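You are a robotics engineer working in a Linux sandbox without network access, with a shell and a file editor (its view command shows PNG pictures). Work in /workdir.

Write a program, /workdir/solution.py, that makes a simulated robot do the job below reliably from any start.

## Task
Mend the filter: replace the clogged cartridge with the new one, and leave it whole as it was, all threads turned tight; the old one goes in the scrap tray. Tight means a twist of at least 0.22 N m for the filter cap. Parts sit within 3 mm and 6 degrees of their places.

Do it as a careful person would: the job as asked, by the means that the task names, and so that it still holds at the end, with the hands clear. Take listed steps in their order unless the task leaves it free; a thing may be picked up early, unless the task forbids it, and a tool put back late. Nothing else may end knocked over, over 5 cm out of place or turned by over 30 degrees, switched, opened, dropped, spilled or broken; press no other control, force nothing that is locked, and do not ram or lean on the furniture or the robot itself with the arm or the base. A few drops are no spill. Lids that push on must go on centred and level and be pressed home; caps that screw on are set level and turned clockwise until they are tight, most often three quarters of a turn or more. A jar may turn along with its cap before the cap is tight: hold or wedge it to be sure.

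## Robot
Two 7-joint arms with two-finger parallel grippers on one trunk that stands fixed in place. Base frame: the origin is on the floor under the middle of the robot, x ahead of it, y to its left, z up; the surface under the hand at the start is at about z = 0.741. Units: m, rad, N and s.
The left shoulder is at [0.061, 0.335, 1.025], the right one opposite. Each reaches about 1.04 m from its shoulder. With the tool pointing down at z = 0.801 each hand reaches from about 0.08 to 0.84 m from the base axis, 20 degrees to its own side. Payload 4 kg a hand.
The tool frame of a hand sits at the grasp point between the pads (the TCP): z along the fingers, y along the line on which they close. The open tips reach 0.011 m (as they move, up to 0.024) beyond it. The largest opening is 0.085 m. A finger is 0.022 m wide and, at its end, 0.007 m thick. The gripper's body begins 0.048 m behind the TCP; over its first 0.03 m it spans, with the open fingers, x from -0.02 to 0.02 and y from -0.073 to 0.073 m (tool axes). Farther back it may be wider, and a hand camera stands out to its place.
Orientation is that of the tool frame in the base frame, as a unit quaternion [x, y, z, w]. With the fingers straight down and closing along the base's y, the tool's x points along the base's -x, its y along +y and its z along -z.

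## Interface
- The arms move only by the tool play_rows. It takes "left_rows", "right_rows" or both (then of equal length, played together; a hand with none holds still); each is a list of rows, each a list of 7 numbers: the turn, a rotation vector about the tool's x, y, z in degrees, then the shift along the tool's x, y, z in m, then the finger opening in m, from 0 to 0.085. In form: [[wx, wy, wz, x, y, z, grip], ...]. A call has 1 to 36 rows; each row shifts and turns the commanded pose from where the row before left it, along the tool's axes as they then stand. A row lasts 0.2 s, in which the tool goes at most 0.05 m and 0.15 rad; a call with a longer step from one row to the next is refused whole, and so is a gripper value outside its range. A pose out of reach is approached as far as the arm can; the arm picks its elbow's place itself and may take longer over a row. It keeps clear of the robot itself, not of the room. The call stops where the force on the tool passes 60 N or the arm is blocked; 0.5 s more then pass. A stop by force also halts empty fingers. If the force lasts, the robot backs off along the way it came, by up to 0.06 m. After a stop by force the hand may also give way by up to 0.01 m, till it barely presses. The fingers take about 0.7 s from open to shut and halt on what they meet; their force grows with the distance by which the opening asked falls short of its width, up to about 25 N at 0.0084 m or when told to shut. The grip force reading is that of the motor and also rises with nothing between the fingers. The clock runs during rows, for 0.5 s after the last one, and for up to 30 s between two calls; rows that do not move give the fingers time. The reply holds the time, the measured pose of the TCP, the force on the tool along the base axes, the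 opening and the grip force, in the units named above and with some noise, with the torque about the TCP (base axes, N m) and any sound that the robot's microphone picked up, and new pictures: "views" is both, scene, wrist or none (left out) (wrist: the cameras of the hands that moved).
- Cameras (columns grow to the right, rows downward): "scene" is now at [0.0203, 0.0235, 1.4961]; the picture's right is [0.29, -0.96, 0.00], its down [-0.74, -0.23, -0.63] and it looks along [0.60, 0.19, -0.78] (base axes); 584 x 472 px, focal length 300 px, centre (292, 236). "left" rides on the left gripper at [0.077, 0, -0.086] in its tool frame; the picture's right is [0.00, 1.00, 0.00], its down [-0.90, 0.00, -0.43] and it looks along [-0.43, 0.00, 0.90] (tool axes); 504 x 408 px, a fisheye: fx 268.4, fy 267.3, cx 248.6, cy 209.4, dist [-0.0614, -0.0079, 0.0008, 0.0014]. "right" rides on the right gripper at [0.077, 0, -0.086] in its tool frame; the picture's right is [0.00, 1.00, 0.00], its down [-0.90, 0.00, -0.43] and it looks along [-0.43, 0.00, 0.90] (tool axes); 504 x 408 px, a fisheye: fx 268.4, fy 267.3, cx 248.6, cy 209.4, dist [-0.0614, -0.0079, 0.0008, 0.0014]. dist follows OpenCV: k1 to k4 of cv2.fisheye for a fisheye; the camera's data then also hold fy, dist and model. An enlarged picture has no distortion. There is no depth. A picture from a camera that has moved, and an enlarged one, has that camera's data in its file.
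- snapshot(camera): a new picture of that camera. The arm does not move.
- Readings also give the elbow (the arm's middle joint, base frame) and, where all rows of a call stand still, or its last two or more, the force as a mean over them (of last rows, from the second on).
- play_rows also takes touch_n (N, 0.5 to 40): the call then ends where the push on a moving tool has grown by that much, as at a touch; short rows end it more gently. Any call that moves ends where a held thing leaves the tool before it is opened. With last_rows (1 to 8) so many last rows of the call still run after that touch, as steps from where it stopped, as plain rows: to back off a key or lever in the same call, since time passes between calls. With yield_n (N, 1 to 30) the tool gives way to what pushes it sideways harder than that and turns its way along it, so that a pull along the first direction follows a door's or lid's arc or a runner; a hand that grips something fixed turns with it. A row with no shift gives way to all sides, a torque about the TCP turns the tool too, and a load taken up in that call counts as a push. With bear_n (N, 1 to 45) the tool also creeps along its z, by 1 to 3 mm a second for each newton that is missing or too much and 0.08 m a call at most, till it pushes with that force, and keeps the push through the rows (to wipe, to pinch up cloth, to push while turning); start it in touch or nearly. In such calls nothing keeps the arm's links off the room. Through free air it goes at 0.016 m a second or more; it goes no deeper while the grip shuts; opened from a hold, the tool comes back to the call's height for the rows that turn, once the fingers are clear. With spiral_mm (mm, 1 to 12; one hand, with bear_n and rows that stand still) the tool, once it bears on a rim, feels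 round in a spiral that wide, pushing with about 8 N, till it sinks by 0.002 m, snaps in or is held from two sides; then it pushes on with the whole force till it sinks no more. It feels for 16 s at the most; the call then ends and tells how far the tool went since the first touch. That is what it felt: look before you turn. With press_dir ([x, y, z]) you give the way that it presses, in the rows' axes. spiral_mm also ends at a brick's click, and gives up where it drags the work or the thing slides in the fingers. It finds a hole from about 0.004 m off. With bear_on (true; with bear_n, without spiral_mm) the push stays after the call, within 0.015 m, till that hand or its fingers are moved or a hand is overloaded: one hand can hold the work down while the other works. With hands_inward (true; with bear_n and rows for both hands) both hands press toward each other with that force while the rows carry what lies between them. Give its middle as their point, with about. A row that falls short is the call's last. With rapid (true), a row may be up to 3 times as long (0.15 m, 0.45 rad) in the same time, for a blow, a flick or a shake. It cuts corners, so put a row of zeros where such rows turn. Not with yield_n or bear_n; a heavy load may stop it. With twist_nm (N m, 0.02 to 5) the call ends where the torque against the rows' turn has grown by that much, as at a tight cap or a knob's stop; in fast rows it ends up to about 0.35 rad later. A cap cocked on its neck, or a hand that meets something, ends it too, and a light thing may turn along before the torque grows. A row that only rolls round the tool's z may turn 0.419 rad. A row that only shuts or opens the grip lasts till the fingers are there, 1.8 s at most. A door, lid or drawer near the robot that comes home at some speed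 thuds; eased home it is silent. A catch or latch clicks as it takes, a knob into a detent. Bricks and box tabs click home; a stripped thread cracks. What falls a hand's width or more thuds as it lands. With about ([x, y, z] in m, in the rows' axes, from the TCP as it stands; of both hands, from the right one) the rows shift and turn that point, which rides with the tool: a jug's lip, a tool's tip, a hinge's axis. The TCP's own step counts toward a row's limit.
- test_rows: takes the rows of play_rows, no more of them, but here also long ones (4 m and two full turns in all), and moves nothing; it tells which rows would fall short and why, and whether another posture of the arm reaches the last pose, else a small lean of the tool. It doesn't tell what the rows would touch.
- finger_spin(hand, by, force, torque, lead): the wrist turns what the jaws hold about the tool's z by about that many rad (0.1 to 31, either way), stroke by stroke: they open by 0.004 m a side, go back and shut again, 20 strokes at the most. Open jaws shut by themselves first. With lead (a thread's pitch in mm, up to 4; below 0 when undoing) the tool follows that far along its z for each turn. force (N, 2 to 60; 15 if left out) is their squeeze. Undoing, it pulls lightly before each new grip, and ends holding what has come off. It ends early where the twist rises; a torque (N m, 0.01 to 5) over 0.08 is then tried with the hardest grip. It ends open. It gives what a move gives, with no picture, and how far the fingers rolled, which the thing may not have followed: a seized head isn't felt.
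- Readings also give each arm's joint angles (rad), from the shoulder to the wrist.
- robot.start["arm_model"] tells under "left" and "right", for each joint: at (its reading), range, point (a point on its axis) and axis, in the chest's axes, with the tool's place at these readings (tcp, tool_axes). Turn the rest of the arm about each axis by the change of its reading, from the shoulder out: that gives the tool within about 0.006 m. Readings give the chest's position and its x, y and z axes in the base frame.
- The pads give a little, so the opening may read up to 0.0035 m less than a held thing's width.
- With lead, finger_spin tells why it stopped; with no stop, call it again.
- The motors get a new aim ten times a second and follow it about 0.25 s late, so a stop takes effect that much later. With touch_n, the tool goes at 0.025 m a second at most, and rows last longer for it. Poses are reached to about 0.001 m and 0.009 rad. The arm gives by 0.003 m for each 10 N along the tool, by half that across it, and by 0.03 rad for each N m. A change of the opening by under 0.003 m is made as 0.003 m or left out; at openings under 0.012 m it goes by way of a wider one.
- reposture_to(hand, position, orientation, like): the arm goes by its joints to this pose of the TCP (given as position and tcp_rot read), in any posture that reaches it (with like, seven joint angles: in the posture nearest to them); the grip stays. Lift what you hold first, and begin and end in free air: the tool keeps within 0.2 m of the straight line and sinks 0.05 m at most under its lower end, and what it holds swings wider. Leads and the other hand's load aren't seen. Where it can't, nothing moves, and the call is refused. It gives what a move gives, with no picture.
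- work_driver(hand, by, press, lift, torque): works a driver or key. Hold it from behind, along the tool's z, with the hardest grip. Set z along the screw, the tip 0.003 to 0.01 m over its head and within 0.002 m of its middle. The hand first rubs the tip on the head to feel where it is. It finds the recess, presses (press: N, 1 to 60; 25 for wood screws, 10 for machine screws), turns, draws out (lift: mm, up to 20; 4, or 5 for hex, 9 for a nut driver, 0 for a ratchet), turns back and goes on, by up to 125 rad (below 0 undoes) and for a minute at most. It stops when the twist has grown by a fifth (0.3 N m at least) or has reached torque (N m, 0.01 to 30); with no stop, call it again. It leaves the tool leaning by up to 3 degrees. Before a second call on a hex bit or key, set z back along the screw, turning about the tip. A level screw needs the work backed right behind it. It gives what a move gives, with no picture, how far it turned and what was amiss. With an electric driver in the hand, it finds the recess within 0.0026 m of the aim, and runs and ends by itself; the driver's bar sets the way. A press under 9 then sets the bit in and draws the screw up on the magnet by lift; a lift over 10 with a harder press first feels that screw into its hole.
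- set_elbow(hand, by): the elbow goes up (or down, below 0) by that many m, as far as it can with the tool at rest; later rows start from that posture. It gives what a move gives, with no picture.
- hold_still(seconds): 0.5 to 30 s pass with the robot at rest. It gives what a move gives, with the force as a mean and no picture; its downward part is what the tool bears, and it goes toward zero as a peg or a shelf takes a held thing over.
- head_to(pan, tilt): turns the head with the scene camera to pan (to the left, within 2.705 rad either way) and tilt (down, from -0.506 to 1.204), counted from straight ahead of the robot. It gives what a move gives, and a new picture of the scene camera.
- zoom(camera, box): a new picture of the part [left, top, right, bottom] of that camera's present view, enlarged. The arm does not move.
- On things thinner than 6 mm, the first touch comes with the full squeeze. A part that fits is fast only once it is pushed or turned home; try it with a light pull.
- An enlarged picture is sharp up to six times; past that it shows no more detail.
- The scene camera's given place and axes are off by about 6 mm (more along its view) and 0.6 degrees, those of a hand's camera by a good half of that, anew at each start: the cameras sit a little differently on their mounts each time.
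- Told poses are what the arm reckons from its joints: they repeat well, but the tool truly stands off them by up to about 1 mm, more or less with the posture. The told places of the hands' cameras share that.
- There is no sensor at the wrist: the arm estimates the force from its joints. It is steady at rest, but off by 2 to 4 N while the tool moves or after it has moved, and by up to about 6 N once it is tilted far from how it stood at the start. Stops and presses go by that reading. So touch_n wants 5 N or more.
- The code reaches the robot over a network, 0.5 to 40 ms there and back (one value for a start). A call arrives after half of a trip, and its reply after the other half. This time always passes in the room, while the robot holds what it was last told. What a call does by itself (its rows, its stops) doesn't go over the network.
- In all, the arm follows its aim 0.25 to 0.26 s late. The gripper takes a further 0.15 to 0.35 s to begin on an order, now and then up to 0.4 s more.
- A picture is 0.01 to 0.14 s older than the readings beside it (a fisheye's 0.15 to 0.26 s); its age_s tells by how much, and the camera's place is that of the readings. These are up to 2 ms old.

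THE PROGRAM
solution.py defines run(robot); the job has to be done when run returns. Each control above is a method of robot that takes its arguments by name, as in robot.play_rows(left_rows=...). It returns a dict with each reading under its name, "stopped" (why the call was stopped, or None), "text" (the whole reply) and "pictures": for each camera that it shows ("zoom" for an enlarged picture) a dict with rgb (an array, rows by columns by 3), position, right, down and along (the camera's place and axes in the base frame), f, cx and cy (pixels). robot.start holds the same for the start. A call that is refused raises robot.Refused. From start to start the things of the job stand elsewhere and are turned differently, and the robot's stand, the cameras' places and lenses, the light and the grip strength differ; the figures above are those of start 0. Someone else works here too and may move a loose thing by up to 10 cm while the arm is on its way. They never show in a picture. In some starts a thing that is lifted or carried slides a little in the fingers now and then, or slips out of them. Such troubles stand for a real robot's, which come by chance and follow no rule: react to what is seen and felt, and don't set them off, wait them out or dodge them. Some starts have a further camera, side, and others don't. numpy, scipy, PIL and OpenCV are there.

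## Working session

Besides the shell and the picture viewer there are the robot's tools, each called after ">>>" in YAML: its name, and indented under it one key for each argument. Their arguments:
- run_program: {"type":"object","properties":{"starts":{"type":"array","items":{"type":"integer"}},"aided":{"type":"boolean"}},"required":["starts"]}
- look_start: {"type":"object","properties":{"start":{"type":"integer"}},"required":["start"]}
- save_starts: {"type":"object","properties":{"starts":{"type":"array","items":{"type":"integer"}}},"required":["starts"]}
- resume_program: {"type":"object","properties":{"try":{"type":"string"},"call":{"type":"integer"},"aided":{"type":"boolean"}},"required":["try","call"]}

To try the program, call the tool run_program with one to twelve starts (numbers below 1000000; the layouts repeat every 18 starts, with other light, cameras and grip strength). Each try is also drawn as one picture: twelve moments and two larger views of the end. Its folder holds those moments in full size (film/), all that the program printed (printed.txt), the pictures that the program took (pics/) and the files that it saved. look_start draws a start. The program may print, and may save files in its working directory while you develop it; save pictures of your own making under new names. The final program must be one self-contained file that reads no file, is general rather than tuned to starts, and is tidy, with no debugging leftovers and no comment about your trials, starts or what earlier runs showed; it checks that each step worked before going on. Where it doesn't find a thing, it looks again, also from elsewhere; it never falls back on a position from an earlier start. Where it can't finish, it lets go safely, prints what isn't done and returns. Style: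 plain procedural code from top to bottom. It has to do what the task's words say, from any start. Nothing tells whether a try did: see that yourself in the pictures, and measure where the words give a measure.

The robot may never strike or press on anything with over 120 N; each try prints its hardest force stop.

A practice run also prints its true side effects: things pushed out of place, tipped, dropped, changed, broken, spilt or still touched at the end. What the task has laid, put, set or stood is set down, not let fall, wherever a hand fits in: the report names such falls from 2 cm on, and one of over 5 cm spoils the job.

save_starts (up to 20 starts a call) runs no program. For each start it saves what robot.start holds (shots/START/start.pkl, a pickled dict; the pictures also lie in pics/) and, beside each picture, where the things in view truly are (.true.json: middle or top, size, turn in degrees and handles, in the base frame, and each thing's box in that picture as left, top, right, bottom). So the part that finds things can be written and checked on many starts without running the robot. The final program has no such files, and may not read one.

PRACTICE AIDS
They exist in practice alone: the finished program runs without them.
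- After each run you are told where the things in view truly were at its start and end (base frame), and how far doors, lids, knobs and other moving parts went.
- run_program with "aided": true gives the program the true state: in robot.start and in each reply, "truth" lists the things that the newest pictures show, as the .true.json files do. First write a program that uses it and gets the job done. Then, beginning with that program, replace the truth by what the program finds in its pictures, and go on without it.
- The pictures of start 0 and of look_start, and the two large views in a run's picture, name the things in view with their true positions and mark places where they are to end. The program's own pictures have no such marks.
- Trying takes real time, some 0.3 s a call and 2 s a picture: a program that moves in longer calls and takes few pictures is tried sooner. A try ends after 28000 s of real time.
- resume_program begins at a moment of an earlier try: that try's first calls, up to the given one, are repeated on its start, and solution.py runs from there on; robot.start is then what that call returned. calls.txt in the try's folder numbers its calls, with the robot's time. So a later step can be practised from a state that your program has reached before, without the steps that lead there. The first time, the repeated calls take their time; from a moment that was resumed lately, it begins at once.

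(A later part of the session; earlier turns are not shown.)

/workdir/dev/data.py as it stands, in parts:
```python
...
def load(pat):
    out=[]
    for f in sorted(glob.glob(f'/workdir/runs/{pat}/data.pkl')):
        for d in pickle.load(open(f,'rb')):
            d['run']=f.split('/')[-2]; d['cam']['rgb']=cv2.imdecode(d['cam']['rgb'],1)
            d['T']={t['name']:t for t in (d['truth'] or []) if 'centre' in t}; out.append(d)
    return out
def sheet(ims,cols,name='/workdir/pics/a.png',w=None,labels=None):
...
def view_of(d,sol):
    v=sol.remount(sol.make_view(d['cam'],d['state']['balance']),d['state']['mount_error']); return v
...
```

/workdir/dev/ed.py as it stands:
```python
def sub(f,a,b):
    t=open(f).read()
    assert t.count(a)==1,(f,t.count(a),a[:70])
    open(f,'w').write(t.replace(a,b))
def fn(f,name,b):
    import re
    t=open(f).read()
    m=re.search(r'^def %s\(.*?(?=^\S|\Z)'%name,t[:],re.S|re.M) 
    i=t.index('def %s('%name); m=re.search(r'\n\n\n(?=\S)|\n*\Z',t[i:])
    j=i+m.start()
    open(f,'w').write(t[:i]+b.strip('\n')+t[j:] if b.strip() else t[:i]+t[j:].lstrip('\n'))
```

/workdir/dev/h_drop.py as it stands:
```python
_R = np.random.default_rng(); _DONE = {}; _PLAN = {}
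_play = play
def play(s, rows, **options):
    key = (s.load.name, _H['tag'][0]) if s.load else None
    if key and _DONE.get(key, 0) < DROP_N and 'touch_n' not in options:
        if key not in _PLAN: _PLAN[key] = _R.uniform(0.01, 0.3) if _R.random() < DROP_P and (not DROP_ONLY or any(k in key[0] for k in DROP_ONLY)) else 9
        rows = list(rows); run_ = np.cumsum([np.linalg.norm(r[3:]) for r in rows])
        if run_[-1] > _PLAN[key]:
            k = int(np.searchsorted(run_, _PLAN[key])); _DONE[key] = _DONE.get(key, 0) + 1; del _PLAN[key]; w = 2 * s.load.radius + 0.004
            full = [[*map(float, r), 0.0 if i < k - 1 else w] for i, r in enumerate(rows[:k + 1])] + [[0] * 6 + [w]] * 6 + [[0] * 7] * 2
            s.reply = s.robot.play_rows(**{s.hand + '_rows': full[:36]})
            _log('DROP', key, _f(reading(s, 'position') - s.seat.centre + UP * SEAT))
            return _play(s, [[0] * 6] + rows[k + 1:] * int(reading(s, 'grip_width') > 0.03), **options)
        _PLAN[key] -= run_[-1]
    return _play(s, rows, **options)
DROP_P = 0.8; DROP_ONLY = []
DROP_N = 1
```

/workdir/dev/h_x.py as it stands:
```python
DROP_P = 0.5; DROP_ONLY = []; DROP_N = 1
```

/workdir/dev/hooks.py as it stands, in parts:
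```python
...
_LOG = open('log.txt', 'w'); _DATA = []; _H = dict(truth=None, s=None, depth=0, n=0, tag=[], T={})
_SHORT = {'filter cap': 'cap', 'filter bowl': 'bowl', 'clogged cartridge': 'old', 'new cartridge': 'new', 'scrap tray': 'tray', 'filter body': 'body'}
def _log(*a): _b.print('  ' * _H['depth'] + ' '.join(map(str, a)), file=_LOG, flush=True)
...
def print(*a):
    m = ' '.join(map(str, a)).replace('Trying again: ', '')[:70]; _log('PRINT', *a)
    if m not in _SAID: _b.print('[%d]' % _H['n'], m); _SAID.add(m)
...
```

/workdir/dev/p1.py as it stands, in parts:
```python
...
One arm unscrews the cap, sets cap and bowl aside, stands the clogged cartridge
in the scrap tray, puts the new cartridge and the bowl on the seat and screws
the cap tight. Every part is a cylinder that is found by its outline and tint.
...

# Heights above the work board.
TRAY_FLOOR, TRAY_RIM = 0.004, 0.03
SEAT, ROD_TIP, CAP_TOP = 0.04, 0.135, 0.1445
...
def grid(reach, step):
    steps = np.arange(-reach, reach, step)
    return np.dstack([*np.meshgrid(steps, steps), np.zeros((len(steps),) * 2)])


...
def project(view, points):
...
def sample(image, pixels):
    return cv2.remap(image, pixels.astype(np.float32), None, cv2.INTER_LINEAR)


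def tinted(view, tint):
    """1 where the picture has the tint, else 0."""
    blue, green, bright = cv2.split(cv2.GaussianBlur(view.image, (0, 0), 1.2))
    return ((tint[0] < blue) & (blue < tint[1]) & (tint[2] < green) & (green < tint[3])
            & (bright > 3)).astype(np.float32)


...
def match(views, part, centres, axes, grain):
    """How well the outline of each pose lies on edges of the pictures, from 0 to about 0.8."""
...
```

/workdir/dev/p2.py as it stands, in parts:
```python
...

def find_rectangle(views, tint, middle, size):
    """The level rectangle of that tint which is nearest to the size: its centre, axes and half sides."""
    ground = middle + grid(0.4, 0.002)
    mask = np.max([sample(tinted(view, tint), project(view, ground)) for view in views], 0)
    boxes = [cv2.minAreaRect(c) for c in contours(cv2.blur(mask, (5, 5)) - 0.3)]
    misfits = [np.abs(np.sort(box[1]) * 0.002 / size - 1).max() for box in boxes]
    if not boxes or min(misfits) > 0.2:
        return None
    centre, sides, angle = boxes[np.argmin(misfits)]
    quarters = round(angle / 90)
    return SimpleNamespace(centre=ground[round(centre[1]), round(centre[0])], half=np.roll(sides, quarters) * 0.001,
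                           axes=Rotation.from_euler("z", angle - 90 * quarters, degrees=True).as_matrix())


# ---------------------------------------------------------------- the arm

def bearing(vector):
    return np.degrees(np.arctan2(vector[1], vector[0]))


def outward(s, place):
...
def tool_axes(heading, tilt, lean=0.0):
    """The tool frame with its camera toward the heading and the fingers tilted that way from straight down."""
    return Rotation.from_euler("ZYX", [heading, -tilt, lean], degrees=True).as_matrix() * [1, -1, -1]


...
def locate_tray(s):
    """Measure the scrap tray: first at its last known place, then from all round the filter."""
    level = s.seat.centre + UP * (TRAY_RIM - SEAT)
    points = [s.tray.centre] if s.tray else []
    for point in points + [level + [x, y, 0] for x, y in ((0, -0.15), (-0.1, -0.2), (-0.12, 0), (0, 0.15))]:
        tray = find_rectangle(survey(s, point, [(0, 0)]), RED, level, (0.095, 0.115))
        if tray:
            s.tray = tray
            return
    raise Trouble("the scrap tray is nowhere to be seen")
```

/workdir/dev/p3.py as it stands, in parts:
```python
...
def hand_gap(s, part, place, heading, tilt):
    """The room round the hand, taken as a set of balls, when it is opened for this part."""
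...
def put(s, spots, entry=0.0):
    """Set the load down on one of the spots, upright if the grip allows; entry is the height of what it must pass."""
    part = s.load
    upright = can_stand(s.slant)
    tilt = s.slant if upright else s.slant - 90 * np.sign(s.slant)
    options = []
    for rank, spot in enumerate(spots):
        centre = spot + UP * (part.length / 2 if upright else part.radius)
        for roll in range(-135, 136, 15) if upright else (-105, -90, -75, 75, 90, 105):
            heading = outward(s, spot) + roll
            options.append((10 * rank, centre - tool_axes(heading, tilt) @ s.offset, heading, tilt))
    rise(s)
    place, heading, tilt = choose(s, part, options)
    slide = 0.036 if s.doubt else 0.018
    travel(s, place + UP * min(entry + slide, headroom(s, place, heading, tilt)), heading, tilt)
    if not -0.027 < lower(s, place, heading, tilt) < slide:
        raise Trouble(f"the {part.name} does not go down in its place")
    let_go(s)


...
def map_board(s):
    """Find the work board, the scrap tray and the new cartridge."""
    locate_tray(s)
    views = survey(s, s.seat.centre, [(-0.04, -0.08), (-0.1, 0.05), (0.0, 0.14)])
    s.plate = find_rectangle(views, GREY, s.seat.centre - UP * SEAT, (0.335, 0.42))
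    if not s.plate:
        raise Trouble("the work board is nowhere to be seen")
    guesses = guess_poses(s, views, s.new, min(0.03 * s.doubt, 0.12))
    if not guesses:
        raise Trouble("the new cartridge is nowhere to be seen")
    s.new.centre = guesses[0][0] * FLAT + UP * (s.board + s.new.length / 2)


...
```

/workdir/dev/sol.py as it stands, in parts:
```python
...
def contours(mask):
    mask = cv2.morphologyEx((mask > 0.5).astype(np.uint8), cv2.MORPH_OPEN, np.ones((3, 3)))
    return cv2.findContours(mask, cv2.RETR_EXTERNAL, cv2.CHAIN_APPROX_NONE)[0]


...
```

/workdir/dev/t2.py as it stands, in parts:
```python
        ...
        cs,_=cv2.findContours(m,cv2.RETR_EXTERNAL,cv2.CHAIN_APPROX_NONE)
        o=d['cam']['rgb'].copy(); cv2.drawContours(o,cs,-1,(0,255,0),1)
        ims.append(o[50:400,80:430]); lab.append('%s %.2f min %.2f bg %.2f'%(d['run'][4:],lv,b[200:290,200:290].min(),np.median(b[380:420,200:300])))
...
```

```bash
cd /workdir && awk '/#114 t/,/#166 t/' runs/020_start111/log.txt | grep -E "#|lower =|TRUE|< choose" | sed 's/^ *//' | cut -c1-150; awk '/#274 t/,/#282 t/' runs/020_start111/log.txt | grep -E "#|lower =|TRUE|< choose" | sed 's/^ *//' | cut -c1-150
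```

```text
#114 t181.2 [0.3487, 0.2079, 0.931] F [-1.9, 1.4, 1.5] Tz 0.02 w 0.0851  
< choose = ([0.4385, 0.2428, 0.7754],-12.97,-35) cap[0.4336, 0.244, 0.7637][0.04, 0.01, -1.0]
#117 t183.9 [0.3489, 0.2081, 0.9608] F [-0.2, 1.3, -0.2] Tz -0.03 w 0.0771  
#118 t186.3 [0.4387, 0.243, 0.9605] F [-2.2, -1.7, -0.2] Tz 0.05 w 0.0771  
#119 t188.2 [0.4385, 0.2422, 0.8304] F [-1.4, -1.5, 0.8] Tz 0.08 w 0.0771  
#120 t190.9 [0.4382, 0.2432, 0.7755] F [-0.9, 0.5, 0.1] Tz 0.23 w 0.0771  
#121 t192.9 [0.4386, 0.2431, 0.7761] F [-0.8, 0.4, 0.1] Tz 0.08 w 0.0574  
#122 t195.7 [0.4378, 0.2431, 0.9333] F [0.2, -0.2, -1.5] Tz 0.09 w 0.0574  
< choose = ([0.4089, 0.1992, 0.7849],-97.37,53.26) cap[0.4336, 0.244, 0.7637][0.04, 0.01, -1.0]
#124 t199.8 [0.4096, 0.1997, 0.9335] F [-3.8, 1.2, 2.1] Tz 0.27 w 0.0566  
#125 t201.5 [0.4079, 0.1983, 0.8199] F [-4.1, 1.9, 2.9] Tz 0.39 w 0.0566  
#126 t204.9 [0.4096, 0.1989, 0.7863] F [-4.0, 1.8, 3.4] Tz 0.4 w 0.0566 STOP 
#127 t205.6 [0.4095, 0.199, 0.7862] F [-3.2, 1.9, 8.1] Tz 0.52 w 0.0566  
#128 t206.3 [0.4095, 0.1989, 0.7863] F [-4.6, 0.9, 3.2] Tz 0.52 w 0.0566  
< lower = 0.001297
#129 t207.6 [0.4093, 0.1989, 0.7865] F [-3.9, 1.0, 3.2] Tz 0.49 w 0.0768  
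#130 t210.5 [0.4086, 0.1995, 0.9614] F [-4.4, 2.2, 2.9] Tz 0.48 w 0.0768  
#131 t214.2 [0.4215, 0.2044, 0.9606] F [-0.3, 2.0, 1.3] Tz 0.02 w 0.0847  
#132 t215.1 [0.421, 0.2045, 0.9304] F [-1.2, 0.9, 0.9] Tz 0.07 w 0.0847  
TRUE cap[0.408, 0.187, 0.779] t90 y-7
#133 t216.1 [0.4211, 0.2044, 0.9309] F [-1.2, 0.9, 0.8] Tz 0.06 w 0.0847  
#135 t217.2 [0.4207, 0.2046, 0.9615] F [-2.0, 1.1, 0.3] Tz 0.02 w 0.0847  
#136 t218.3 [0.3294, 0.2558, 0.9608] F [0.8, 0.4, 0.3] Tz 0.0 w 0.0847  
#137 t219.2 [0.3302, 0.2556, 0.9309] F [-0.1, 2.7, 1.3] Tz -0.03 w 0.0847  
#138 t220.1 [0.3303, 0.2557, 0.9308] F [-0.5, 2.7, 1.6] Tz 0.02 w 0.0847  
#140 t221.3 [0.3297, 0.2559, 0.9613] F [0.0, 1.4, -0.6] Tz 0.05 w 0.0847  
#141 t222.5 [0.3292, 0.1594, 0.9603] F [-0.2, 1.3, 0.8] Tz -0.01 w 0.0847  
#142 t223.6 [0.3286, 0.1597, 0.9308] F [-2.2, 2.2, 0.5] Tz 0.01 w 0.0847  
#143 t224.5 [0.3288, 0.1597, 0.9309] F [-2.1, 2.1, 0.3] Tz 0.01 w 0.0847  
< choose = ([0.4075, 0.1819, 0.7865],-96.22,-35) cap[0.4083, 0.1887, 0.7791][-0.11, -0.99, -0.01]
#146 t227.2 [0.3294, 0.1598, 0.9607] F [-0.7, 1.0, 0.8] Tz 0.05 w 0.0768  
#147 t230.4 [0.4069, 0.1821, 0.9603] F [0.9, 0.2, -0.2] Tz 0.28 w 0.0768  
#148 t232.2 [0.4073, 0.1818, 0.8414] F [0.6, 0.5, -0.9] Tz 0.2 w 0.0768  
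#149 t234.9 [0.4084, 0.1816, 0.7869] F [1.9, -0.4, -0.4] Tz 0.46 w 0.0768  
#150 t236.7 [0.4083, 0.1816, 0.7869] F [1.6, -0.3, -0.2] Tz 0.44 w 0.0574  
#151 t239.2 [0.408, 0.1818, 0.933] F [3.2, 1.3, -0.7] Tz 0.31 w 0.0566  
< choose = ([0.4043, 0.1943, 0.7706],-67.37,55.68) cap[0.4083, 0.1887, 0.7791][-0.11, -0.99, -0.01]
#159 t242.6 [0.4047, 0.1944, 0.9338] F [-2.8, 1.6, 2.2] Tz 0.08 w 0.0574  
#160 t244.5 [0.4042, 0.1936, 0.8061] F [-3.2, 2.9, 3.4] Tz 0.14 w 0.0574  
#161 t247.9 [0.4046, 0.1942, 0.7717] F [-2.7, 2.5, 2.3] Tz 0.15 w 0.0574 STOP 
#162 t248.6 [0.4045, 0.1941, 0.7717] F [-2.4, 3.0, 8.2] Tz 0.16 w 0.0574  
#163 t249.3 [0.4045, 0.1939, 0.7724] F [-2.9, 2.7, 2.6] Tz 0.16 w 0.0574  
< lower = 0.001056
#164 t250.6 [0.4044, 0.1939, 0.7724] F [-2.6, 2.7, 2.6] Tz 0.09 w 0.0768  
#165 t253.7 [0.4047, 0.1938, 0.9607] F [-3.5, 2.3, 1.5] Tz 0.09 w 0.0768  
#166 t256.4 [0.5229, 0.0724, 0.932] F [-1.6, -0.6, 0.6] Tz -0.02 w 0.0847  
```

```bash
cd /workdir && for d in runs/020*; do echo == $d; grep -B1 -E "^ *DROP" $d/log.txt | grep -v '^--' | paste - - | sed -E 's/ +/ /g; s/F \[[^]]*\] Tz [-0-9.]+//' | cut -c1-200; done; awk '/#265 t/,/#273 t/' runs/020_start102/log.txt | grep -E "#|lower =|TRUE|< choose" | sed 's/^ *//' | cut -c1-190
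```

```text
== runs/020_start100
 #169 t262.9 [0.5101, 0.2469, 0.8751]  w 0.0 	 DROP ('new cartridge', 'install:new') [0.0411, 0.1785, 0.1177]
 #258 t384.5 [0.3483, -0.0274, 0.9699]  w 0.0 >> ['heard: thud']	 DROP ('bowl', 'install:bowl') [-0.1208, -0.0957, 0.2125]
== runs/020_start101
 #187 t290.8 [0.3739, -0.0548, 0.9169]  w 0.0 >> ['heard: thud']	 DROP ('bowl', 'install:bowl') [-0.1224, -0.0549, 0.169]
== runs/020_start102
 #91 t160.6 [0.5067, 0.0507, 0.9321]  w 0.0 	 DROP ('cap', 'set_aside:cap') [-0.0917, 0.0587, 0.1818]
 #147 t242.7 [0.5981, -0.0081, 0.9034]  w 0.0095 	 DROP ('bowl', 'set_aside:bowl') [-0.0003, -0.0001, 0.1531]
 #236 t360.6 [0.5317, 0.1235, 0.9829]  w 0.0 >> ['heard: thud']	 DROP ('new cartridge', 'install:new') [-0.0665, 0.1319, 0.2326]
== runs/020_start103
 #110 t189.5 [0.6458, 0.0153, 0.986]  w 0.0 	 DROP ('bowl', 'set_aside:bowl') [0.004, 0.0185, 0.2403]
 #196 t311.3 [0.6161, 0.0253, 0.978]  w 0.0 >> ['heard: thud']	 DROP ('new cartridge', 'install:new') [-0.026, 0.0275, 0.2323]
 #290 t449.3 [0.6301, 0.0121, 0.9806]  w 0.0 	 DROP ('new cartridge', 'calm_down') [-0.0118, 0.0153, 0.2349]
 #369 t581.6 [0.6819, 0.1401, 0.9431]  w 0.0 >> ['heard: thud']	 DROP ('bowl', 'install:bowl') [0.0396, 0.1434, 0.1974]
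 #478 t755.8 [0.5059, 0.02, 0.8855]  w 0.0 >> ['heard: thud']	 DROP ('cap', 'close_filter') [-0.136, 0.0232, 0.1398]
== runs/020_start104
 #91 t157.6 [0.4151, 0.2137, 0.9317]  w 0.0 	 DROP ('cap', 'set_aside:cap') [-0.079, 0.0749, 0.1825]
 #215 t327.7 [0.3644, 0.1389, 0.9323]  w 0.0 >> ['heard: thud']	 DROP ('bowl', 'install:bowl') [-0.1298, 0.0017, 0.1831]
== runs/020_start105
 #92 t161.2 [0.4223, 0.0866, 0.8339]  w 0.0 	 DROP ('cap', 'set_aside:cap') [-0.1304, 0.0242, 0.094]
 #168 t269.1 [0.5452, 0.0458, 0.9753]  w 0.0 	 DROP ('clogged cartridge', 'scrap:clogged') [-0.0075, -0.0166, 0.2354]
== runs/020_start106
 #97 t173.2 [0.6064, 0.0538, 0.9303]  w 0.0 >> ['heard: thud']	 DROP ('cap', 'set_aside:cap') [-0.0469, 0.0552, 0.1821]
 #153 t248.9 [0.6539, -0.0011, 0.8858]  w 0.056 	 DROP ('bowl', 'set_aside:bowl') [0.0006, 0.0003, 0.1376]
 #163 t264.9 [0.5229, 0.0116, 0.9303]  w 0.0 >> ['heard: thud, thud, thud']	 DROP ('bowl', 'calm_down') [-0.1304, 0.013, 0.1821]
== runs/020_start107
 #166 t253.6 [0.5264, 0.1219, 0.9792]  w 0.0 	 DROP ('new cartridge', 'install:new') [-0.0004, 0.0005, 0.2321]
== runs/020_start108
 #127 t207.4 [0.5419, 0.1137, 0.9765]  w 0.0 	 DROP ('clogged cartridge', 'scrap:clogged') [-0.0012, -0.0009, 0.233]
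 #217 t332.8 [0.4132, 0.1224, 0.8975]  w 0.0 	 DROP ('bowl', 'install:bowl') [-0.1291, 0.0085, 0.154]
 #285 t432.3 [0.4553, 0.2077, 0.9255]  w 0.0 >> ['heard: thud']	 DROP ('cap', 'close_filter') [-0.087, 0.0936, 0.182]
== runs/020_start109
 #89 t159.8 [0.5422, 0.0529, 0.9342]  w 0.0 	 DROP ('cap', 'set_aside:cap') [-0.001, 0.0, 0.1824]
== runs/020_start110
 #158 t243.0 [0.415, 0.283, 0.8781]  w 0.0 	 DROP ('new cartridge', 'install:new') [-0.0799, 0.1779, 0.132]
 #224 t336.1 [0.3646, 0.087, 0.9144]  w 0.0 	 DROP ('bowl', 'install:bowl') [-0.1303, -0.018, 0.1683]
 #292 t428.0 [0.3785, 0.1876, 0.9279]  w 0.0 >> ['heard: thud']	 DROP ('cap', 'close_filter') [-0.1165, 0.0823, 0.1818]
== runs/020_start111
 #178 t271.4 [0.5045, 0.0742, 0.9917]  w 0.0 	 DROP ('bowl', 'set_aside:bowl') [-0.0186, 0.0005, 0.2408]
 #231 t351.0 [0.5015, 0.0257, 0.9906]  w 0.0 >> ['heard: thud']	 DROP ('clogged cartridge', 'scrap:clogged') [-0.0216, -0.048, 0.2397]
 #571 t857.2 [0.5817, 0.2838, 0.9555]  w 0.0 >> ['heard: thud']	 DROP ('new cartridge', 'install:new') [0.0582, 0.2104, 0.2046]
 #639 t949.8 [0.4862, 0.075, 0.9923]  w 0.0 >> ['heard: thud, thud']	 DROP ('bowl', 'install:bowl') [-0.0369, 0.0014, 0.2414]
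```

```bash
cd /workdir && f(){ awk "/#$2 t/,/#$3 t/" runs/$1/log.txt | grep -E "#|lower =|TRUE|< choose|< fit|< loc|PRINT|DROP" | sed 's/^ *//' | cut -c1-165; }; f 020_start103 253 288; echo; f 020_start102 268 273
```

```text
#253 t384.1 [0.4621, 0.093, 0.9266] F [0.0, 1.6, 0.2] Tz 0.06 w 0.0853  
< fit_any_pose = ([0.543, 0.1224, 0.7647],[0.1534, 0.9882, 0.001],0.5398) new cartridge[0.5417, 0.1209, 0.7653][0.15, 0.99, 0.0]
< locate = None new cartridge[0.543, 0.1224, 0.7647][0.15, 0.99, 0.0]
< choose = ([0.545, 0.1355, 0.7702],81.18,-35) new cartridge[0.543, 0.1224, 0.7647][0.15, 0.99, 0.0]
#256 t386.6 [0.4621, 0.0928, 0.9554] F [1.6, 4.3, -1.1] Tz -0.38 w 0.0603  
#257 t390.8 [0.5457, 0.1356, 0.9559] F [-0.2, 1.8, -0.3] Tz -0.03 w 0.0603  
#258 t392.7 [0.5455, 0.1362, 0.824] F [1.4, 0.4, 2.5] Tz 0.02 w 0.0603  
#259 t395.4 [0.5444, 0.135, 0.7702] F [-0.1, -0.1, 0.7] Tz 0.19 w 0.0603  
#260 t396.9 [0.5444, 0.1352, 0.7706] F [0.6, -0.1, 0.2] Tz 0.02 w 0.0383  
#261 t400.2 [0.5444, 0.1346, 0.9795] F [1.3, 0.5, -2.5] Tz -0.35 w 0.0383  
< choose = ([0.5363, 0.1232, 0.7965],-23.46,54.88) new cartridge[0.543, 0.1224, 0.7647][0.15, 0.99, 0.0]
#263 t405.1 [0.5369, 0.1232, 0.9781] F [0.0, 1.5, 0.3] Tz -0.25 w 0.0383  
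#264 t407.3 [0.5366, 0.1237, 0.8318] F [-0.5, 2.1, 0.8] Tz -0.22 w 0.0383  
#265 t411.0 [0.5369, 0.123, 0.7957] F [1.4, 2.6, -1.4] Tz -0.38 w 0.0383 STOP 
#266 t411.7 [0.5367, 0.123, 0.7956] F [0.8, 2.9, 2.1] Tz -0.38 w 0.0383  
#267 t412.4 [0.5369, 0.123, 0.7956] F [2.3, 2.4, -1.7] Tz -0.38 w 0.0383  
< lower = -0.0009438
#268 t413.7 [0.5369, 0.123, 0.7957] F [1.9, 2.5, -2.0] Tz -0.39 w 0.06  
#269 t416.4 [0.5366, 0.123, 0.9563] F [0.1, 3.9, -3.0] Tz -0.71 w 0.06  
#270 t419.4 [0.5424, 0.1202, 0.9557] F [1.8, 0.4, -2.1] Tz -0.05 w 0.0847  
#271 t421.0 [0.5425, 0.1214, 0.87] F [1.2, 0.2, -2.0] Tz 0.0 w 0.0847  
TRUE new[0.542, 0.121, 0.783] t0 y22
#272 t421.9 [0.5423, 0.1211, 0.8708] F [1.2, 0.2, -2.2] Tz 0.0 w 0.0847  
< fit_upright = True new cartridge[0.5424, 0.1204, 0.7836][0.0, 0.0, 1.0]
< locate = None new cartridge[0.5424, 0.1204, 0.7836][0.0, 0.0, 1.0]
< choose = ([0.5424, 0.1204, 0.8058],-23.49,15) new cartridge[0.5424, 0.1204, 0.7836][0.0, 0.0, 1.0]
#275 t424.1 [0.5425, 0.1211, 0.9555] F [2.2, -0.3, -1.4] Tz -0.17 w 0.06  
#276 t424.8 [0.5426, 0.121, 0.9553] F [2.3, -0.3, -1.5] Tz -0.18 w 0.06  
#277 t426.5 [0.5422, 0.1202, 0.8605] F [0.3, 1.5, -1.6] Tz 0.08 w 0.06  
#278 t429.2 [0.543, 0.1201, 0.8062] F [-0.9, 0.0, 1.1] Tz 0.18 w 0.06  
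#279 t430.5 [0.5429, 0.1201, 0.8064] F [-1.1, 0.0, 1.1] Tz 0.18 w 0.0389  
#280 t433.4 [0.5424, 0.121, 0.9786] F [-0.5, 1.0, -1.8] Tz -0.21 w 0.0389  
< choose = ([0.6425, -0.0035, 0.8465],-29.79,14.89) new cartridge[0.5424, 0.1204, 0.7836][0.0, 0.0, 1.0]
#282 t435.7 [0.6415, -0.0045, 0.9781] F [1.7, 1.8, -1.0] Tz -0.04 w 0.0389  
#283 t436.4 [0.6427, -0.0029, 0.9784] F [0.9, 1.8, -1.4] Tz 0.01 w 0.0389  
#284 t441.3 [0.6434, -0.0043, 0.9159] F [3.0, 0.9, -2.0] Tz -0.03 w 0.0389 STOP 
#285 t442.0 [0.6434, -0.0042, 0.9159] F [2.4, 0.4, 0.2] Tz -0.04 w 0.0389  
#286 t442.7 [0.6434, -0.0042, 0.9159] F [3.0, 0.0, -2.5] Tz -0.03 w 0.0389  
< lower = 0.0694
PRINT Trying again: the new cartridge does not go down in its place
#287 t444.8 [0.6434, -0.0041, 0.916] F [2.8, 0.1, -2.2] Tz -0.03 w 0.0389  
#288 t446.4 [0.6428, -0.0027, 0.9822] F [0.5, 0.4, -1.8] Tz -0.06 w 0.0389  

#268 t403.2 [0.5372, 0.0853, 0.961] F [-1.1, -1.7, -1.5] Tz 0.1 w 0.06  
#269 t405.2 [0.536, 0.0849, 0.8355] F [-0.5, -1.6, 0.2] Tz 0.18 w 0.06  
#270 t407.9 [0.5371, 0.0857, 0.7808] F [0.2, -2.1, 0.3] Tz 0.16 w 0.06  
#271 t409.9 [0.5338, 0.0855, 0.7815] F [-4.4, 0.6, 1.7] Tz 0.01 w 0.0387  
#272 t411.9 [0.5363, 0.0856, 0.8935] F [-0.5, -1.1, -1.0] Tz -0.01 w 0.0275 STOP >> ['stopped in row 8 (left hand): the held thing left the tool; the commanded pose 
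PRINT Trying again: the new cartridge slipped out of the fingers
#273 t414.1 [0.5363, 0.0855, 0.8933] F [-0.6, -1.0, -0.8] Tz 0.02 w 0.0  
```

```bash
cd /workdir && grep -l "does not go down" runs/*/log.txt; grep -l "work board is nowhere" runs/*/log.txt; cat dev/data.py; grep -n "find_rectangle =" runs/020*/log.txt | awk -F'[][]' '$4+0>0.1' | cut -c1-130
```

```text
runs/010_start4/log.txt
runs/019_start2/log.txt
runs/019_start9/log.txt
runs/020_start103/log.txt
runs/020_start100/log.txt
import pickle,glob,cv2,numpy as np
def load(pat):
    out=[]
    for f in sorted(glob.glob(f'/workdir/runs/{pat}/data.pkl')):
        for d in pickle.load(open(f,'rb')):
            d['run']=f.split('/')[-2]; d['cam']['rgb']=cv2.imdecode(d['cam']['rgb'],1)
            d['T']={t['name']:t for t in (d['truth'] or []) if 'centre' in t}; out.append(d)
    return out
def sheet(ims,cols,name='/workdir/pics/a.png',w=None,labels=None):
    w=w or min(1800//cols,max(i.shape[1] for i in ims))
    ims=[cv2.resize(i if i.ndim==3 else np.dstack([i]*3),(w,i.shape[0]*w//i.shape[1]),interpolation=cv2.INTER_AREA) for i in ims]
    h=max(i.shape[0] for i in ims); W=np.zeros((h*((len(ims)+cols-1)//cols),w*cols,3),np.uint8)
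    for k,i in enumerate(ims):
        i=np.ascontiguousarray(i)
        if labels: cv2.putText(i,str(labels[k]),(2,12),0,0.42,(255,255,0),1,cv2.LINE_AA)
        W[k//cols*h:k//cols*h+i.shape[0],k%cols*w:k%cols*w+w]=i
    cv2.imwrite(name,W[...,::-1])
def view_of(d,sol):
    v=sol.remount(sol.make_view(d['cam'],d['state']['balance']),d['state']['mount_error']); return v
def draw(sol,v,part,c,a,col=(0,255,0),im=None):
    im=v.rgb.copy() if im is None else im
    for pts,seen in sol.outline(part,np.array(c,float)[None],np.array(a,float)[None],v.eye,48):
        uv=sol.project(v,pts)[0]; seen=np.broadcast_to(seen,(1,len(uv)-1))[0]
        for p,ok in zip((uv[1:]+uv[:-1])/2,seen):
            if ok and np.abs(p).max()<5000: cv2.circle(im,tuple(np.round(p).astype(int)),1,col,-1)
    return im
runs/020_start100/log.txt:62:  < find_rectangle = rect[0.4393, 0.0722, 0.7574][0.1658, 0.2144]
runs/020_start101/log.txt:45:  < find_rectangle = rect[0.4645, 0.0022, 0.7479][0.1654, 0.2081]
runs/020_start102/log.txt:45:  < find_rectangle = rect[0.5663, -0.012, 0.7503][0.165, 0.2082]
runs/020_start103/log.txt:45:  < find_rectangle = rect[0.6096, -0.0052, 0.7457][0.1651, 0.2084]
runs/020_start104/log.txt:45:  < find_rectangle = rect[0.4643, 0.1376, 0.7492][0.1655, 0.2081]
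runs/020_start105/log.txt:45:  < find_rectangle = rect[0.523, 0.0602, 0.7399][0.1651, 0.2081]
runs/020_start106/log.txt:45:  < find_rectangle = rect[0.6214, 0.0026, 0.7482][0.1645, 0.2081]
runs/020_start107/log.txt:45:  < find_rectangle = rect[0.496, 0.1199, 0.7471][0.1652, 0.2084]
runs/020_start108/log.txt:45:  < find_rectangle = rect[0.5118, 0.1146, 0.7435][0.165, 0.208]
runs/020_start109/log.txt:45:  < find_rectangle = rect[0.5115, 0.0466, 0.7518][0.1648, 0.2081]
runs/020_start110/log.txt:45:  < find_rectangle = rect[0.4623, 0.1038, 0.7461][0.1653, 0.212]
runs/020_start111/log.txt:45:  < find_rectangle = rect[0.4934, 0.0713, 0.7509][0.1645, 0.208]
```

```bash
cd /workdir/dev && cat > t20.py <<'EOF'
import sys,sol,numpy as np,cv2
from data import *
D=[d for d in load(sys.argv[1]) if d['tag']=='map_board']
print([(d['n'],d['kind']) for d in D], D[0]['state']['balance'])
ims=[]
for grp in (D[1:4],D[5:8]):
    if len(grp)<3: continue
    V=[view_of(d,sol) for d in grp]; mid=grp[0]['state']['seat'].centre-sol.UP*sol.SEAT
    g=mid+sol.grid(0.4,0.002)
    m=np.max([sol.sample(sol.tinted(v,sol.GREY),sol.project(v,g)) for v in V],0)
    ims+=[v.rgb for v in V]+[(m*255).astype(np.uint8)]
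sheet(ims,4,w=380)
EOF
python t20.py 020_start100
```

```text
[(29, 'left'), (31, 'left'), (33, 'left'), (35, 'left'), (40, 'left'), (42, 'left'), (44, 'left'), (46, 'left')] [0.97301424 0.98788357 1.0432701 ]
```

View /workdir/pics/a.png

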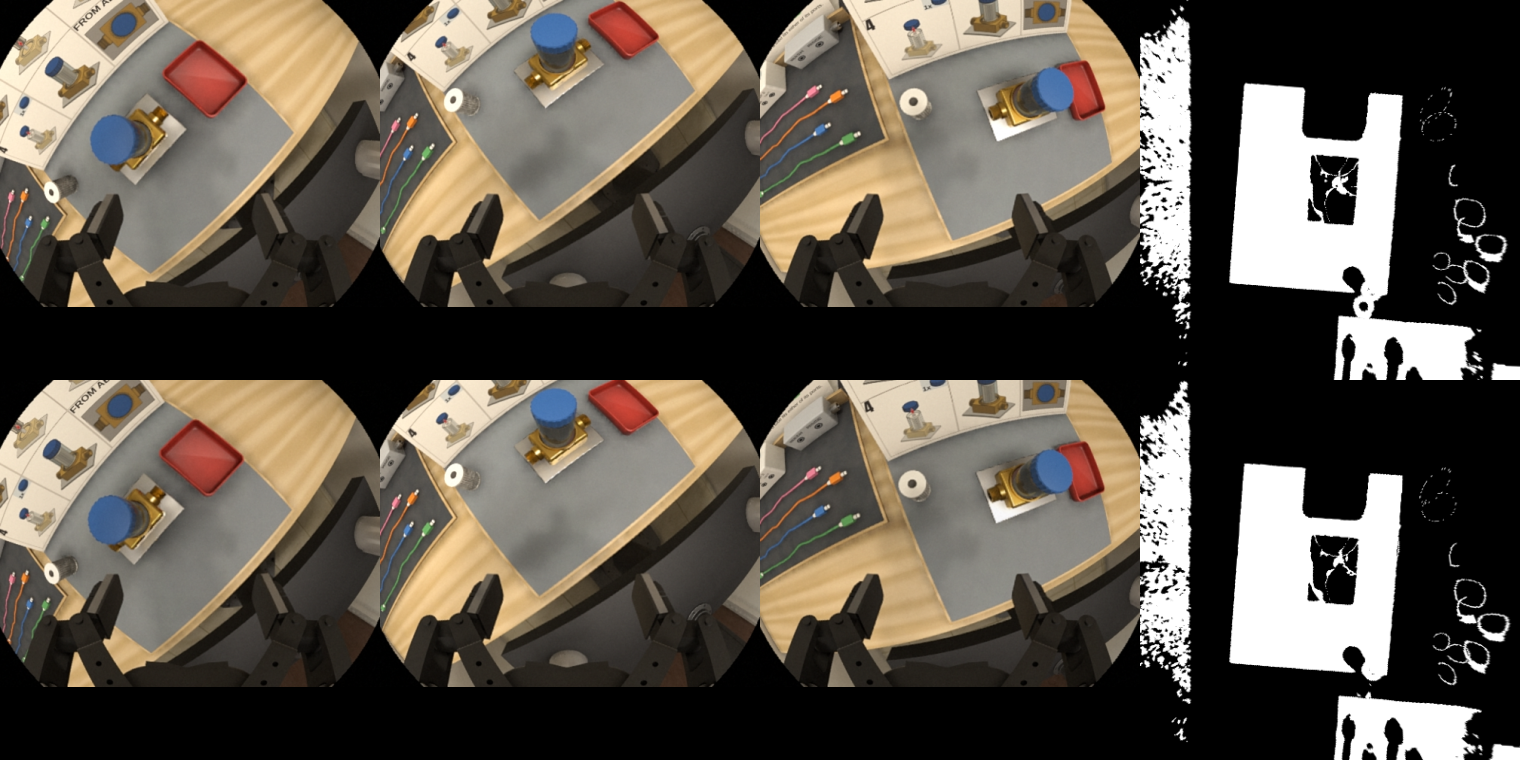

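```bash
cd /workdir/dev && cp sol.py sol_old.py && cat > e22.py <<'EOF'
from ed import *
fn('p2.py','find_rectangle','''
def find_rectangle(views, tint, middle, size):
    """The level rectangle of that size with the tint inside it and not round it: its centre, axes and half sides."""
    offsets = grid(0.4, 0.002)
    mask = np.max([sample(tinted(view, tint), project(view, middle + offsets)) for view in views], 0)
    inner = np.round(np.array(size) / 0.002).astype(int) | 1
    outer = inner + 10
    best, found = 0.45, None
    for angle in range(-90, 90):
        axes = Rotation.from_euler("z", angle, degrees=True).as_matrix()
        turned = sample(mask, (offsets @ axes.T[:, :2] + 0.4) / 0.002)
        within, whole = (cv2.boxFilter(turned, -1, box.tolist(), normalize=False, borderType=cv2.BORDER_CONSTANT)
                         for box in (inner, outer))
        scores = within / inner.prod() - (whole - within) / (outer.prod() - inner.prod())
        if scores.max() > best:
            best = scores.max()
            centre = middle + axes @ np.median(offsets[scores > best - 0.02], 0)
            found = SimpleNamespace(centre=centre, axes=axes, half=np.array(size) / 2)
    return found
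''')
sub('p3.py','(0.335, 0.42)','BOARD_SIZE')
sub('p2.py','(0.095, 0.115)','TRAY_SIZE')
sub('p1.py','''# Heights above the work board.
''','''BOARD_SIZE, TRAY_SIZE = (0.33, 0.416), (0.094, 0.114)

# Heights above the work board.
''')
sub('p3.py','''            options.append((10 * rank, centre - tool_axes(heading, tilt) @ s.offset, heading, tilt))
''','''            place = centre - tool_axes(heading, tilt) @ s.offset
            blocked_later = not upright and hand_gap(s, part, place, heading, -35) < 0.008
            options.append((10 * rank + 50 * blocked_later, place, heading, tilt))
''')
EOF
python e22.py && ./mk.sh h_drop.py h_x.py && cat > t21.py <<'EOF'
import sys,time,numpy as np,cv2,re
import sol_old
src=open('sol.py').read().replace('half=np.array(size) / 2)','half=np.array(size) / 2, score=best)')
import types; sol=types.ModuleType('sol'); exec(src,sol.__dict__)
from data import *
import glob
for r in sorted(glob.glob('/workdir/runs/'+sys.argv[1])):
    D=load(r.split('/')[-1]); out=[]
    M=[d for d in D if d['tag']=='map_board']
    if len(M)<4: continue
    grp=M[1:4]; V=[view_of(d,sol) for d in grp]; mid=grp[0]['state']['seat'].centre-sol.UP*sol.SEAT
    t=time.process_time(); p=sol.find_rectangle(V,sol.GREY,mid,sol.BOARD_SIZE); t=time.process_time()-t
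    yaw=grp[1]['T']['filter body']['yaw']+90
    out.append('board sc %.2f loc %s dyaw %.1f t%.1f |'%(p.score,np.round((p.centre-mid)@p.axes*1000)[:2],sol.bearing(p.axes[:,0])-yaw,t))
    for d in [M[0]]+[d for d in D if d['tag'] in('scrap:clogged','keep_scrapped:clogged')]:
        if 'scrap tray' not in d['T']: continue
        v=view_of(d,sol); lv=d['state']['seat'].centre+sol.UP*(sol.TRAY_RIM-sol.SEAT); T=np.array(d['T']['scrap tray']['centre'])
        p=sol.find_rectangle([v],sol.RED,lv,sol.TRAY_SIZE); q=sol_old.find_rectangle([v],sol.RED,lv,(0.095,0.115))
        out.append('None' if p is None else '%.2f e%.0f/%.0f y%.0f'%(p.score,np.linalg.norm((p.centre-T)[:2])*1000,np.linalg.norm((q.centre-T)[:2])*1000 if q else -1,sol.bearing(p.axes[:,0])-d['T']['scrap tray']['yaw']-90))
    print(r[-9:],*out, np.round(q.half*2,3) if q else '')
EOF
python t21.py '020*'; python t21.py '017*'
```

```text
1180 ../solution.py
_start100 board sc 0.57 loc [-30.   2.] dyaw 1.0 t0.4 | 0.76 e2/2 y-89 0.76 e2/2 y-89 0.58 e2/2 y-89 0.59 e3/2 y-90 [0.114 0.093]
_start101 board sc 0.62 loc [-32.   2.] dyaw -1.0 t0.3 | 0.77 e2/3 y89 0.77 e2/2 y-89 0.58 e2/2 y-89 0.58 e2/2 y-89 [0.114 0.092]
_start102 board sc 0.63 loc [-32.   0.] dyaw 0.0 t0.4 | 0.76 e2/2 y-89 0.76 e2/2 y-89 0.58 e2/2 y-89 0.56 e3/2 y-90 [0.114 0.094]
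_start103 board sc 0.62 loc [-32.   2.] dyaw 0.0 t0.4 | 0.77 e1/2 y-90 0.76 e1/0 y-90 0.58 e1/2 y-90 0.58 e2/1 y-90 [0.114 0.094]
_start104 board sc 0.62 loc [-31.   2.] dyaw 0.0 t0.4 | 0.76 e0/1 y-90 0.77 e2/2 y-90 0.56 e2/2 y-90 0.58 e1/1 y-91 [0.114 0.094]
_start105 board sc 0.62 loc [-31.   1.] dyaw 0.0 t0.4 | 0.76 e3/3 y-90 0.77 e2/3 y-90 0.59 e3/3 y-89 0.58 e3/3 y-90 [0.114 0.093]
_start106 board sc 0.63 loc [-32.   2.] dyaw 1.0 t0.4 | 0.77 e1/1 y89 [0.114 0.093]
_start107 board sc 0.60 loc [-31.   3.] dyaw 0.0 t0.4 | 0.76 e2/2 y-91 0.76 e2/1 y-90 0.58 e2/1 y-90 0.59 e1/1 y-91 [0.114 0.094]
_start108 board sc 0.61 loc [-32.   1.] dyaw -1.0 t0.4 | 0.78 e1/0 y-91 0.78 e1/1 y-91 0.59 e1/1 y-91 0.60 e2/1 y-91 [0.112 0.092]
_start109 board sc 0.64 loc [-32.   2.] dyaw 0.0 t0.4 | 0.77 e1/2 y-90 0.77 e1/2 y-89 0.58 e2/2 y-91 0.59 e1/1 y-90 [0.114 0.093]
_start110 board sc 0.64 loc [-32.   1.] dyaw -0.0 t0.4 | 0.76 e2/2 y-89 0.76 e2/1 y-90 0.59 e1/1 y-90 0.59 e2/2 y-90 [0.114 0.093]
_start111 board sc 0.64 loc [-31.   2.] dyaw 0.0 t0.4 | 0.78 e4/3 y-89 0.78 e4/3 y-88 0.57 e3/3 y-90 0.58 e3/2 y-90 [0.114 0.093]
17_start0 board sc 0.64 loc [-31.   3.] dyaw 0.0 t0.4 | 0.77 e2/2 y-91 0.76 e2/2 y-91 0.59 e2/2 y-91 0.58 e1/1 y-91 [0.114 0.092]
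7_start15 board sc 0.61 loc [-32.   2.] dyaw 0.0 t0.4 | 0.77 e1/1 y-92 0.76 e2/2 y-90 0.59 e2/0 y-90 0.58 e1/2 y-90 [0.114 0.093]
7_start16 board sc 0.61 loc [-31.   2.] dyaw 1.0 t0.4 | 0.77 e1/1 y91 0.76 e2/2 y90 0.58 e2/2 y90 0.58 e0/1 y91 [0.114 0.093]
7_start17 board sc 0.62 loc [-32.   1.] dyaw -1.0 t0.4 | 0.77 e1/2 y-90 0.77 e1/2 y-90 0.59 e1/2 y-90 0.59 e1/0 y-91 [0.113 0.094]
17_start2 board sc 0.61 loc [-32.   1.] dyaw -0.0 t0.4 | 0.77 e3/2 y-89 0.75 e2/2 y-90 0.58 e2/2 y-90 0.59 e2/1 y-90 [0.114 0.093]
7_start25 board sc 0.64 loc [-32.   1.] dyaw 0.0 t0.4 | 0.77 e1/2 y90 0.76 e2/2 y91 0.58 e2/2 y91 0.59 e1/2 y91 [0.114 0.093]
17_start3 board sc 0.66 loc [-32.   2.] dyaw 0.0 t0.4 | 0.78 e2/4 y-91 0.78 e2/2 y-91 0.59 e2/1 y-91 0.60 e1/1 y-91 [0.113 0.093]
17_start4 board sc 0.63 loc [-33.   4.] dyaw 1.0 t0.4 | 0.76 e2/1 y91 0.74 e2/3 y91 0.54 e2/1 y92 0.53 e2/1 y91 [0.114 0.094]
7_start43 board sc 0.63 loc [-31.   2.] dyaw 0.0 t0.4 | 0.77 e3/3 y90 0.76 e2/2 y91 0.59 e3/2 y90 0.58 e2/2 y90 [0.114 0.094]
7_start61 board sc 0.60 loc [-32.   2.] dyaw 0.0 t0.3 | 0.77 e2/2 y90 0.77 e1/3 y91 0.57 e1/0 y90 0.56 e2/2 y89 [0.114 0.093]
17_start8 board sc 0.60 loc [-32.   2.] dyaw 0.0 t0.4 | 0.75 e2/4 y-90 0.75 e3/4 y-90 0.53 e3/1 y-90 0.54 e2/2 y-92 [0.112 0.094]
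17_start9 board sc 0.62 loc [-32.   2.] dyaw 0.0 t0.4 | 0.78 e2/2 y90 0.76 e1/2 y89 0.59 e2/2 y90 0.59 e2/2 y90 [0.114 0.093]
```

```bash
cd /workdir/dev && cat > e23.py <<'EOF'
from ed import *
sub('p2.py','''    inner = np.round(np.array(size) / 0.002).astype(int) | 1
''','''    cv2.drawContours(mask, contours(mask), -1, 1, cv2.FILLED)
    inner = np.round(np.array(size) / 0.002).astype(int) | 1
''')
sub('p2.py','best, found = 0.45, None','best, found = 0.42, None')
EOF
python e23.py && ./mk.sh h_drop.py h_x.py && python t21.py '020*' | head -5; cat > t22.py <<'EOF'
import sys,time,numpy as np,cv2,re,glob,types
from multiprocessing import Pool
src=open('sol.py').read().replace('half=np.array(size) / 2)','half=np.array(size) / 2, score=best)').replace('best, found = 0.42','best, found = 0.01').replace('range(-90, 90)','range(-90,90,3)')
sol=types.ModuleType('sol'); exec(src,sol.__dict__)
s2=types.ModuleType('s2'); exec(src.replace('    cv2.drawContours','    mask[np.linalg.norm((middle+offsets-HIDE)[...,:2],axis=-1)<0.09]=0\n    cv2.drawContours'),s2.__dict__)
from data import *
def one(r):
    cv2.setNumThreads(1)
    D=load(r.split('/')[-1]); a=[];b=[];e=[]
    for d in D:
        if d['tag'] not in('map_board','scrap:clogged','keep_scrapped:clogged') or 'scrap tray' not in d['T']: continue
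        v=view_of(d,sol); lv=d['state']['seat'].centre+sol.UP*(sol.TRAY_RIM-sol.SEAT); T=np.array(d['T']['scrap tray']['centre']); s2.HIDE=T
        q=s2.find_rectangle([v],sol.RED,lv,sol.TRAY_SIZE); b.append(q.score if q else 0)
        if d['tag']!='map_board':
            p=sol.find_rectangle([v],sol.RED,lv,sol.TRAY_SIZE); a.append(p.score if p else 0); e.append(np.linalg.norm((p.centre-T)[:2])*1000 if p else -1)
    return '%s min %.2f err %.0f false %.2f'%(r[14:],min(a+[1]),max(e+[0]),max(b+[0]))
R=[r for p in sys.argv[1:] for r in sorted(glob.glob('/workdir/runs/'+p))]
with Pool(4) as P: o=P.map(one,R)
for i in range(0,len(o),3): print(' | '.join(o[i:i+3]))
EOF
python t22.py '018*' '019*' '020*' '017*'
```

```text
1181 ../solution.py
_start100 board sc 0.64 loc [-30.   2.] dyaw 1.0 t0.4 | 0.74 e2/2 y-89 0.74 e2/2 y-89 0.76 e2/2 y-89 0.76 e3/2 y-90 [0.114 0.093]
_start101 board sc 0.70 loc [-32.   2.] dyaw -1.0 t0.4 | 0.76 e2/3 y88 0.76 e2/2 y-89 0.75 e2/2 y-89 0.76 e2/2 y-89 [0.114 0.092]
_start102 board sc 0.69 loc [-32.   0.] dyaw 0.0 t0.4 | 0.74 e1/2 y-90 0.74 e2/2 y-91 0.75 e2/2 y-88 0.74 e2/2 y-88 [0.114 0.094]
_start103 board sc 0.70 loc [-32.   2.] dyaw 0.0 t0.4 | 0.75 e1/2 y-90 0.75 e1/0 y-90 0.75 e2/2 y-89 0.75 e2/1 y-90 [0.114 0.094]
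_start104 board sc 0.69 loc [-32.   2.] dyaw -1.0 t0.4 | 0.75 e1/1 y-92 0.75 e2/2 y-90 0.76 e2/2 y-90 0.76 e1/1 y-89 [0.114 0.094]
018_start13 min 0.75 err 2 false 0.00 | 018_start2 min 1.00 err 0 false 0.00 | 018_start4 min 1.00 err 0 false 0.00
018_start6 min 0.75 err 3 false 0.00 | 018_start8 min 1.00 err 0 false 0.00 | 018_start9 min 0.74 err 1 false 0.00
019_start1 min 0.75 err 1 false 0.00 | 019_start10 min 0.75 err 2 false 0.00 | 019_start13 min 0.75 err 2 false 0.00
019_start2 min 0.75 err 3 false 0.00 | 019_start4 min 1.00 err 0 false 0.00 | 019_start6 min 0.74 err 1 false 0.00
019_start8 min 0.74 err 2 false 0.00 | 019_start9 min 0.63 err 21 false 0.00 | 020_start100 min 0.74 err 3 false 0.00
020_start101 min 0.75 err 2 false 0.00 | 020_start102 min 0.74 err 3 false 0.00 | 020_start103 min 0.75 err 2 false 0.00
020_start104 min 0.75 err 3 false 0.00 | 020_start105 min 0.75 err 3 false 0.00 | 020_start106 min 1.00 err 0 false 0.00
020_start107 min 0.75 err 2 false 0.00 | 020_start108 min 0.77 err 2 false 0.00 | 020_start109 min 0.75 err 1 false 0.00
020_start110 min 0.74 err 2 false 0.00 | 020_start111 min 0.76 err 4 false 0.00 | 017_start0 min 0.75 err 3 false 0.00
017_start15 min 0.75 err 2 false 0.00 | 017_start16 min 0.74 err 2 false 0.00 | 017_start17 min 0.75 err 1 false 0.00
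017_start2 min 0.74 err 3 false 0.00 | 017_start25 min 0.75 err 2 false 0.00 | 017_start3 min 0.76 err 3 false 0.00
017_start4 min 0.73 err 3 false 0.00 | 017_start43 min 0.75 err 2 false 0.00 | 017_start61 min 0.76 err 1 false 0.00
017_start8 min 0.73 err 2 false 0.00 | 017_start9 min 0.75 err 1 false 0.00
```

```bash
cd /workdir/dev && cat > yaw.py <<'EOF'
import sys,glob,re
for p in sys.argv[1:]:
  for r in sorted(glob.glob('/workdir/runs/%s*'%p)):
    out=[];last=None;step='';sub=set()
    try: L=open(r+'/log.txt').readlines()
    except: continue
    for l in L:
        if l.startswith('> '): step=' '.join(l.split()[1:3])[:16]
        m=re.match(r'\s*> (unscrew|screw_on|put|pick)',l)
        if m: sub.add(m[1])
        if 'TRUE' in l:
            m=re.search(r'body(\[.*?\]) t(\d+) y(-?\d+)',l)
            if m:
                now=(*eval(m[1])[:2],int(m[3]))
                if last and (abs(now[2]-last[2])>=2 or abs(now[0]-last[0])+abs(now[1]-last[1])>0.003): out.append('%s%s dy%+d d%.0f'%(step,sorted(sub),now[2]-last[2],1000*((now[0]-last[0])**2+(now[1]-last[1])**2)**.5))
                last=now
            sub=set()
    if out: print(r[14:],'; '.join(out)[:200])
EOF
python yaw.py 00 01 02
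```

```text
019_start1 keep_scrapped cl['screw_on'] dy-4 d1
019_start13 install bowl['pick'] dy+1 d9; install bowl['pick'] dy-1 d4; install bowl['pick'] dy-1 d4; install bowl['pick'] dy-1 d4; install bowl['pick'] dy+0 d4; install bowl['pick'] dy-1 d3; install bowl['pick']
020_start104 set_aside cap['pick', 'put', 'unscrew'] dy+0 d2
020_start107 set_aside bowl['pick', 'put', 'unscrew'] dy+4 d2
020_start109 set_aside bowl['pick', 'put'] dy-1 d7
```

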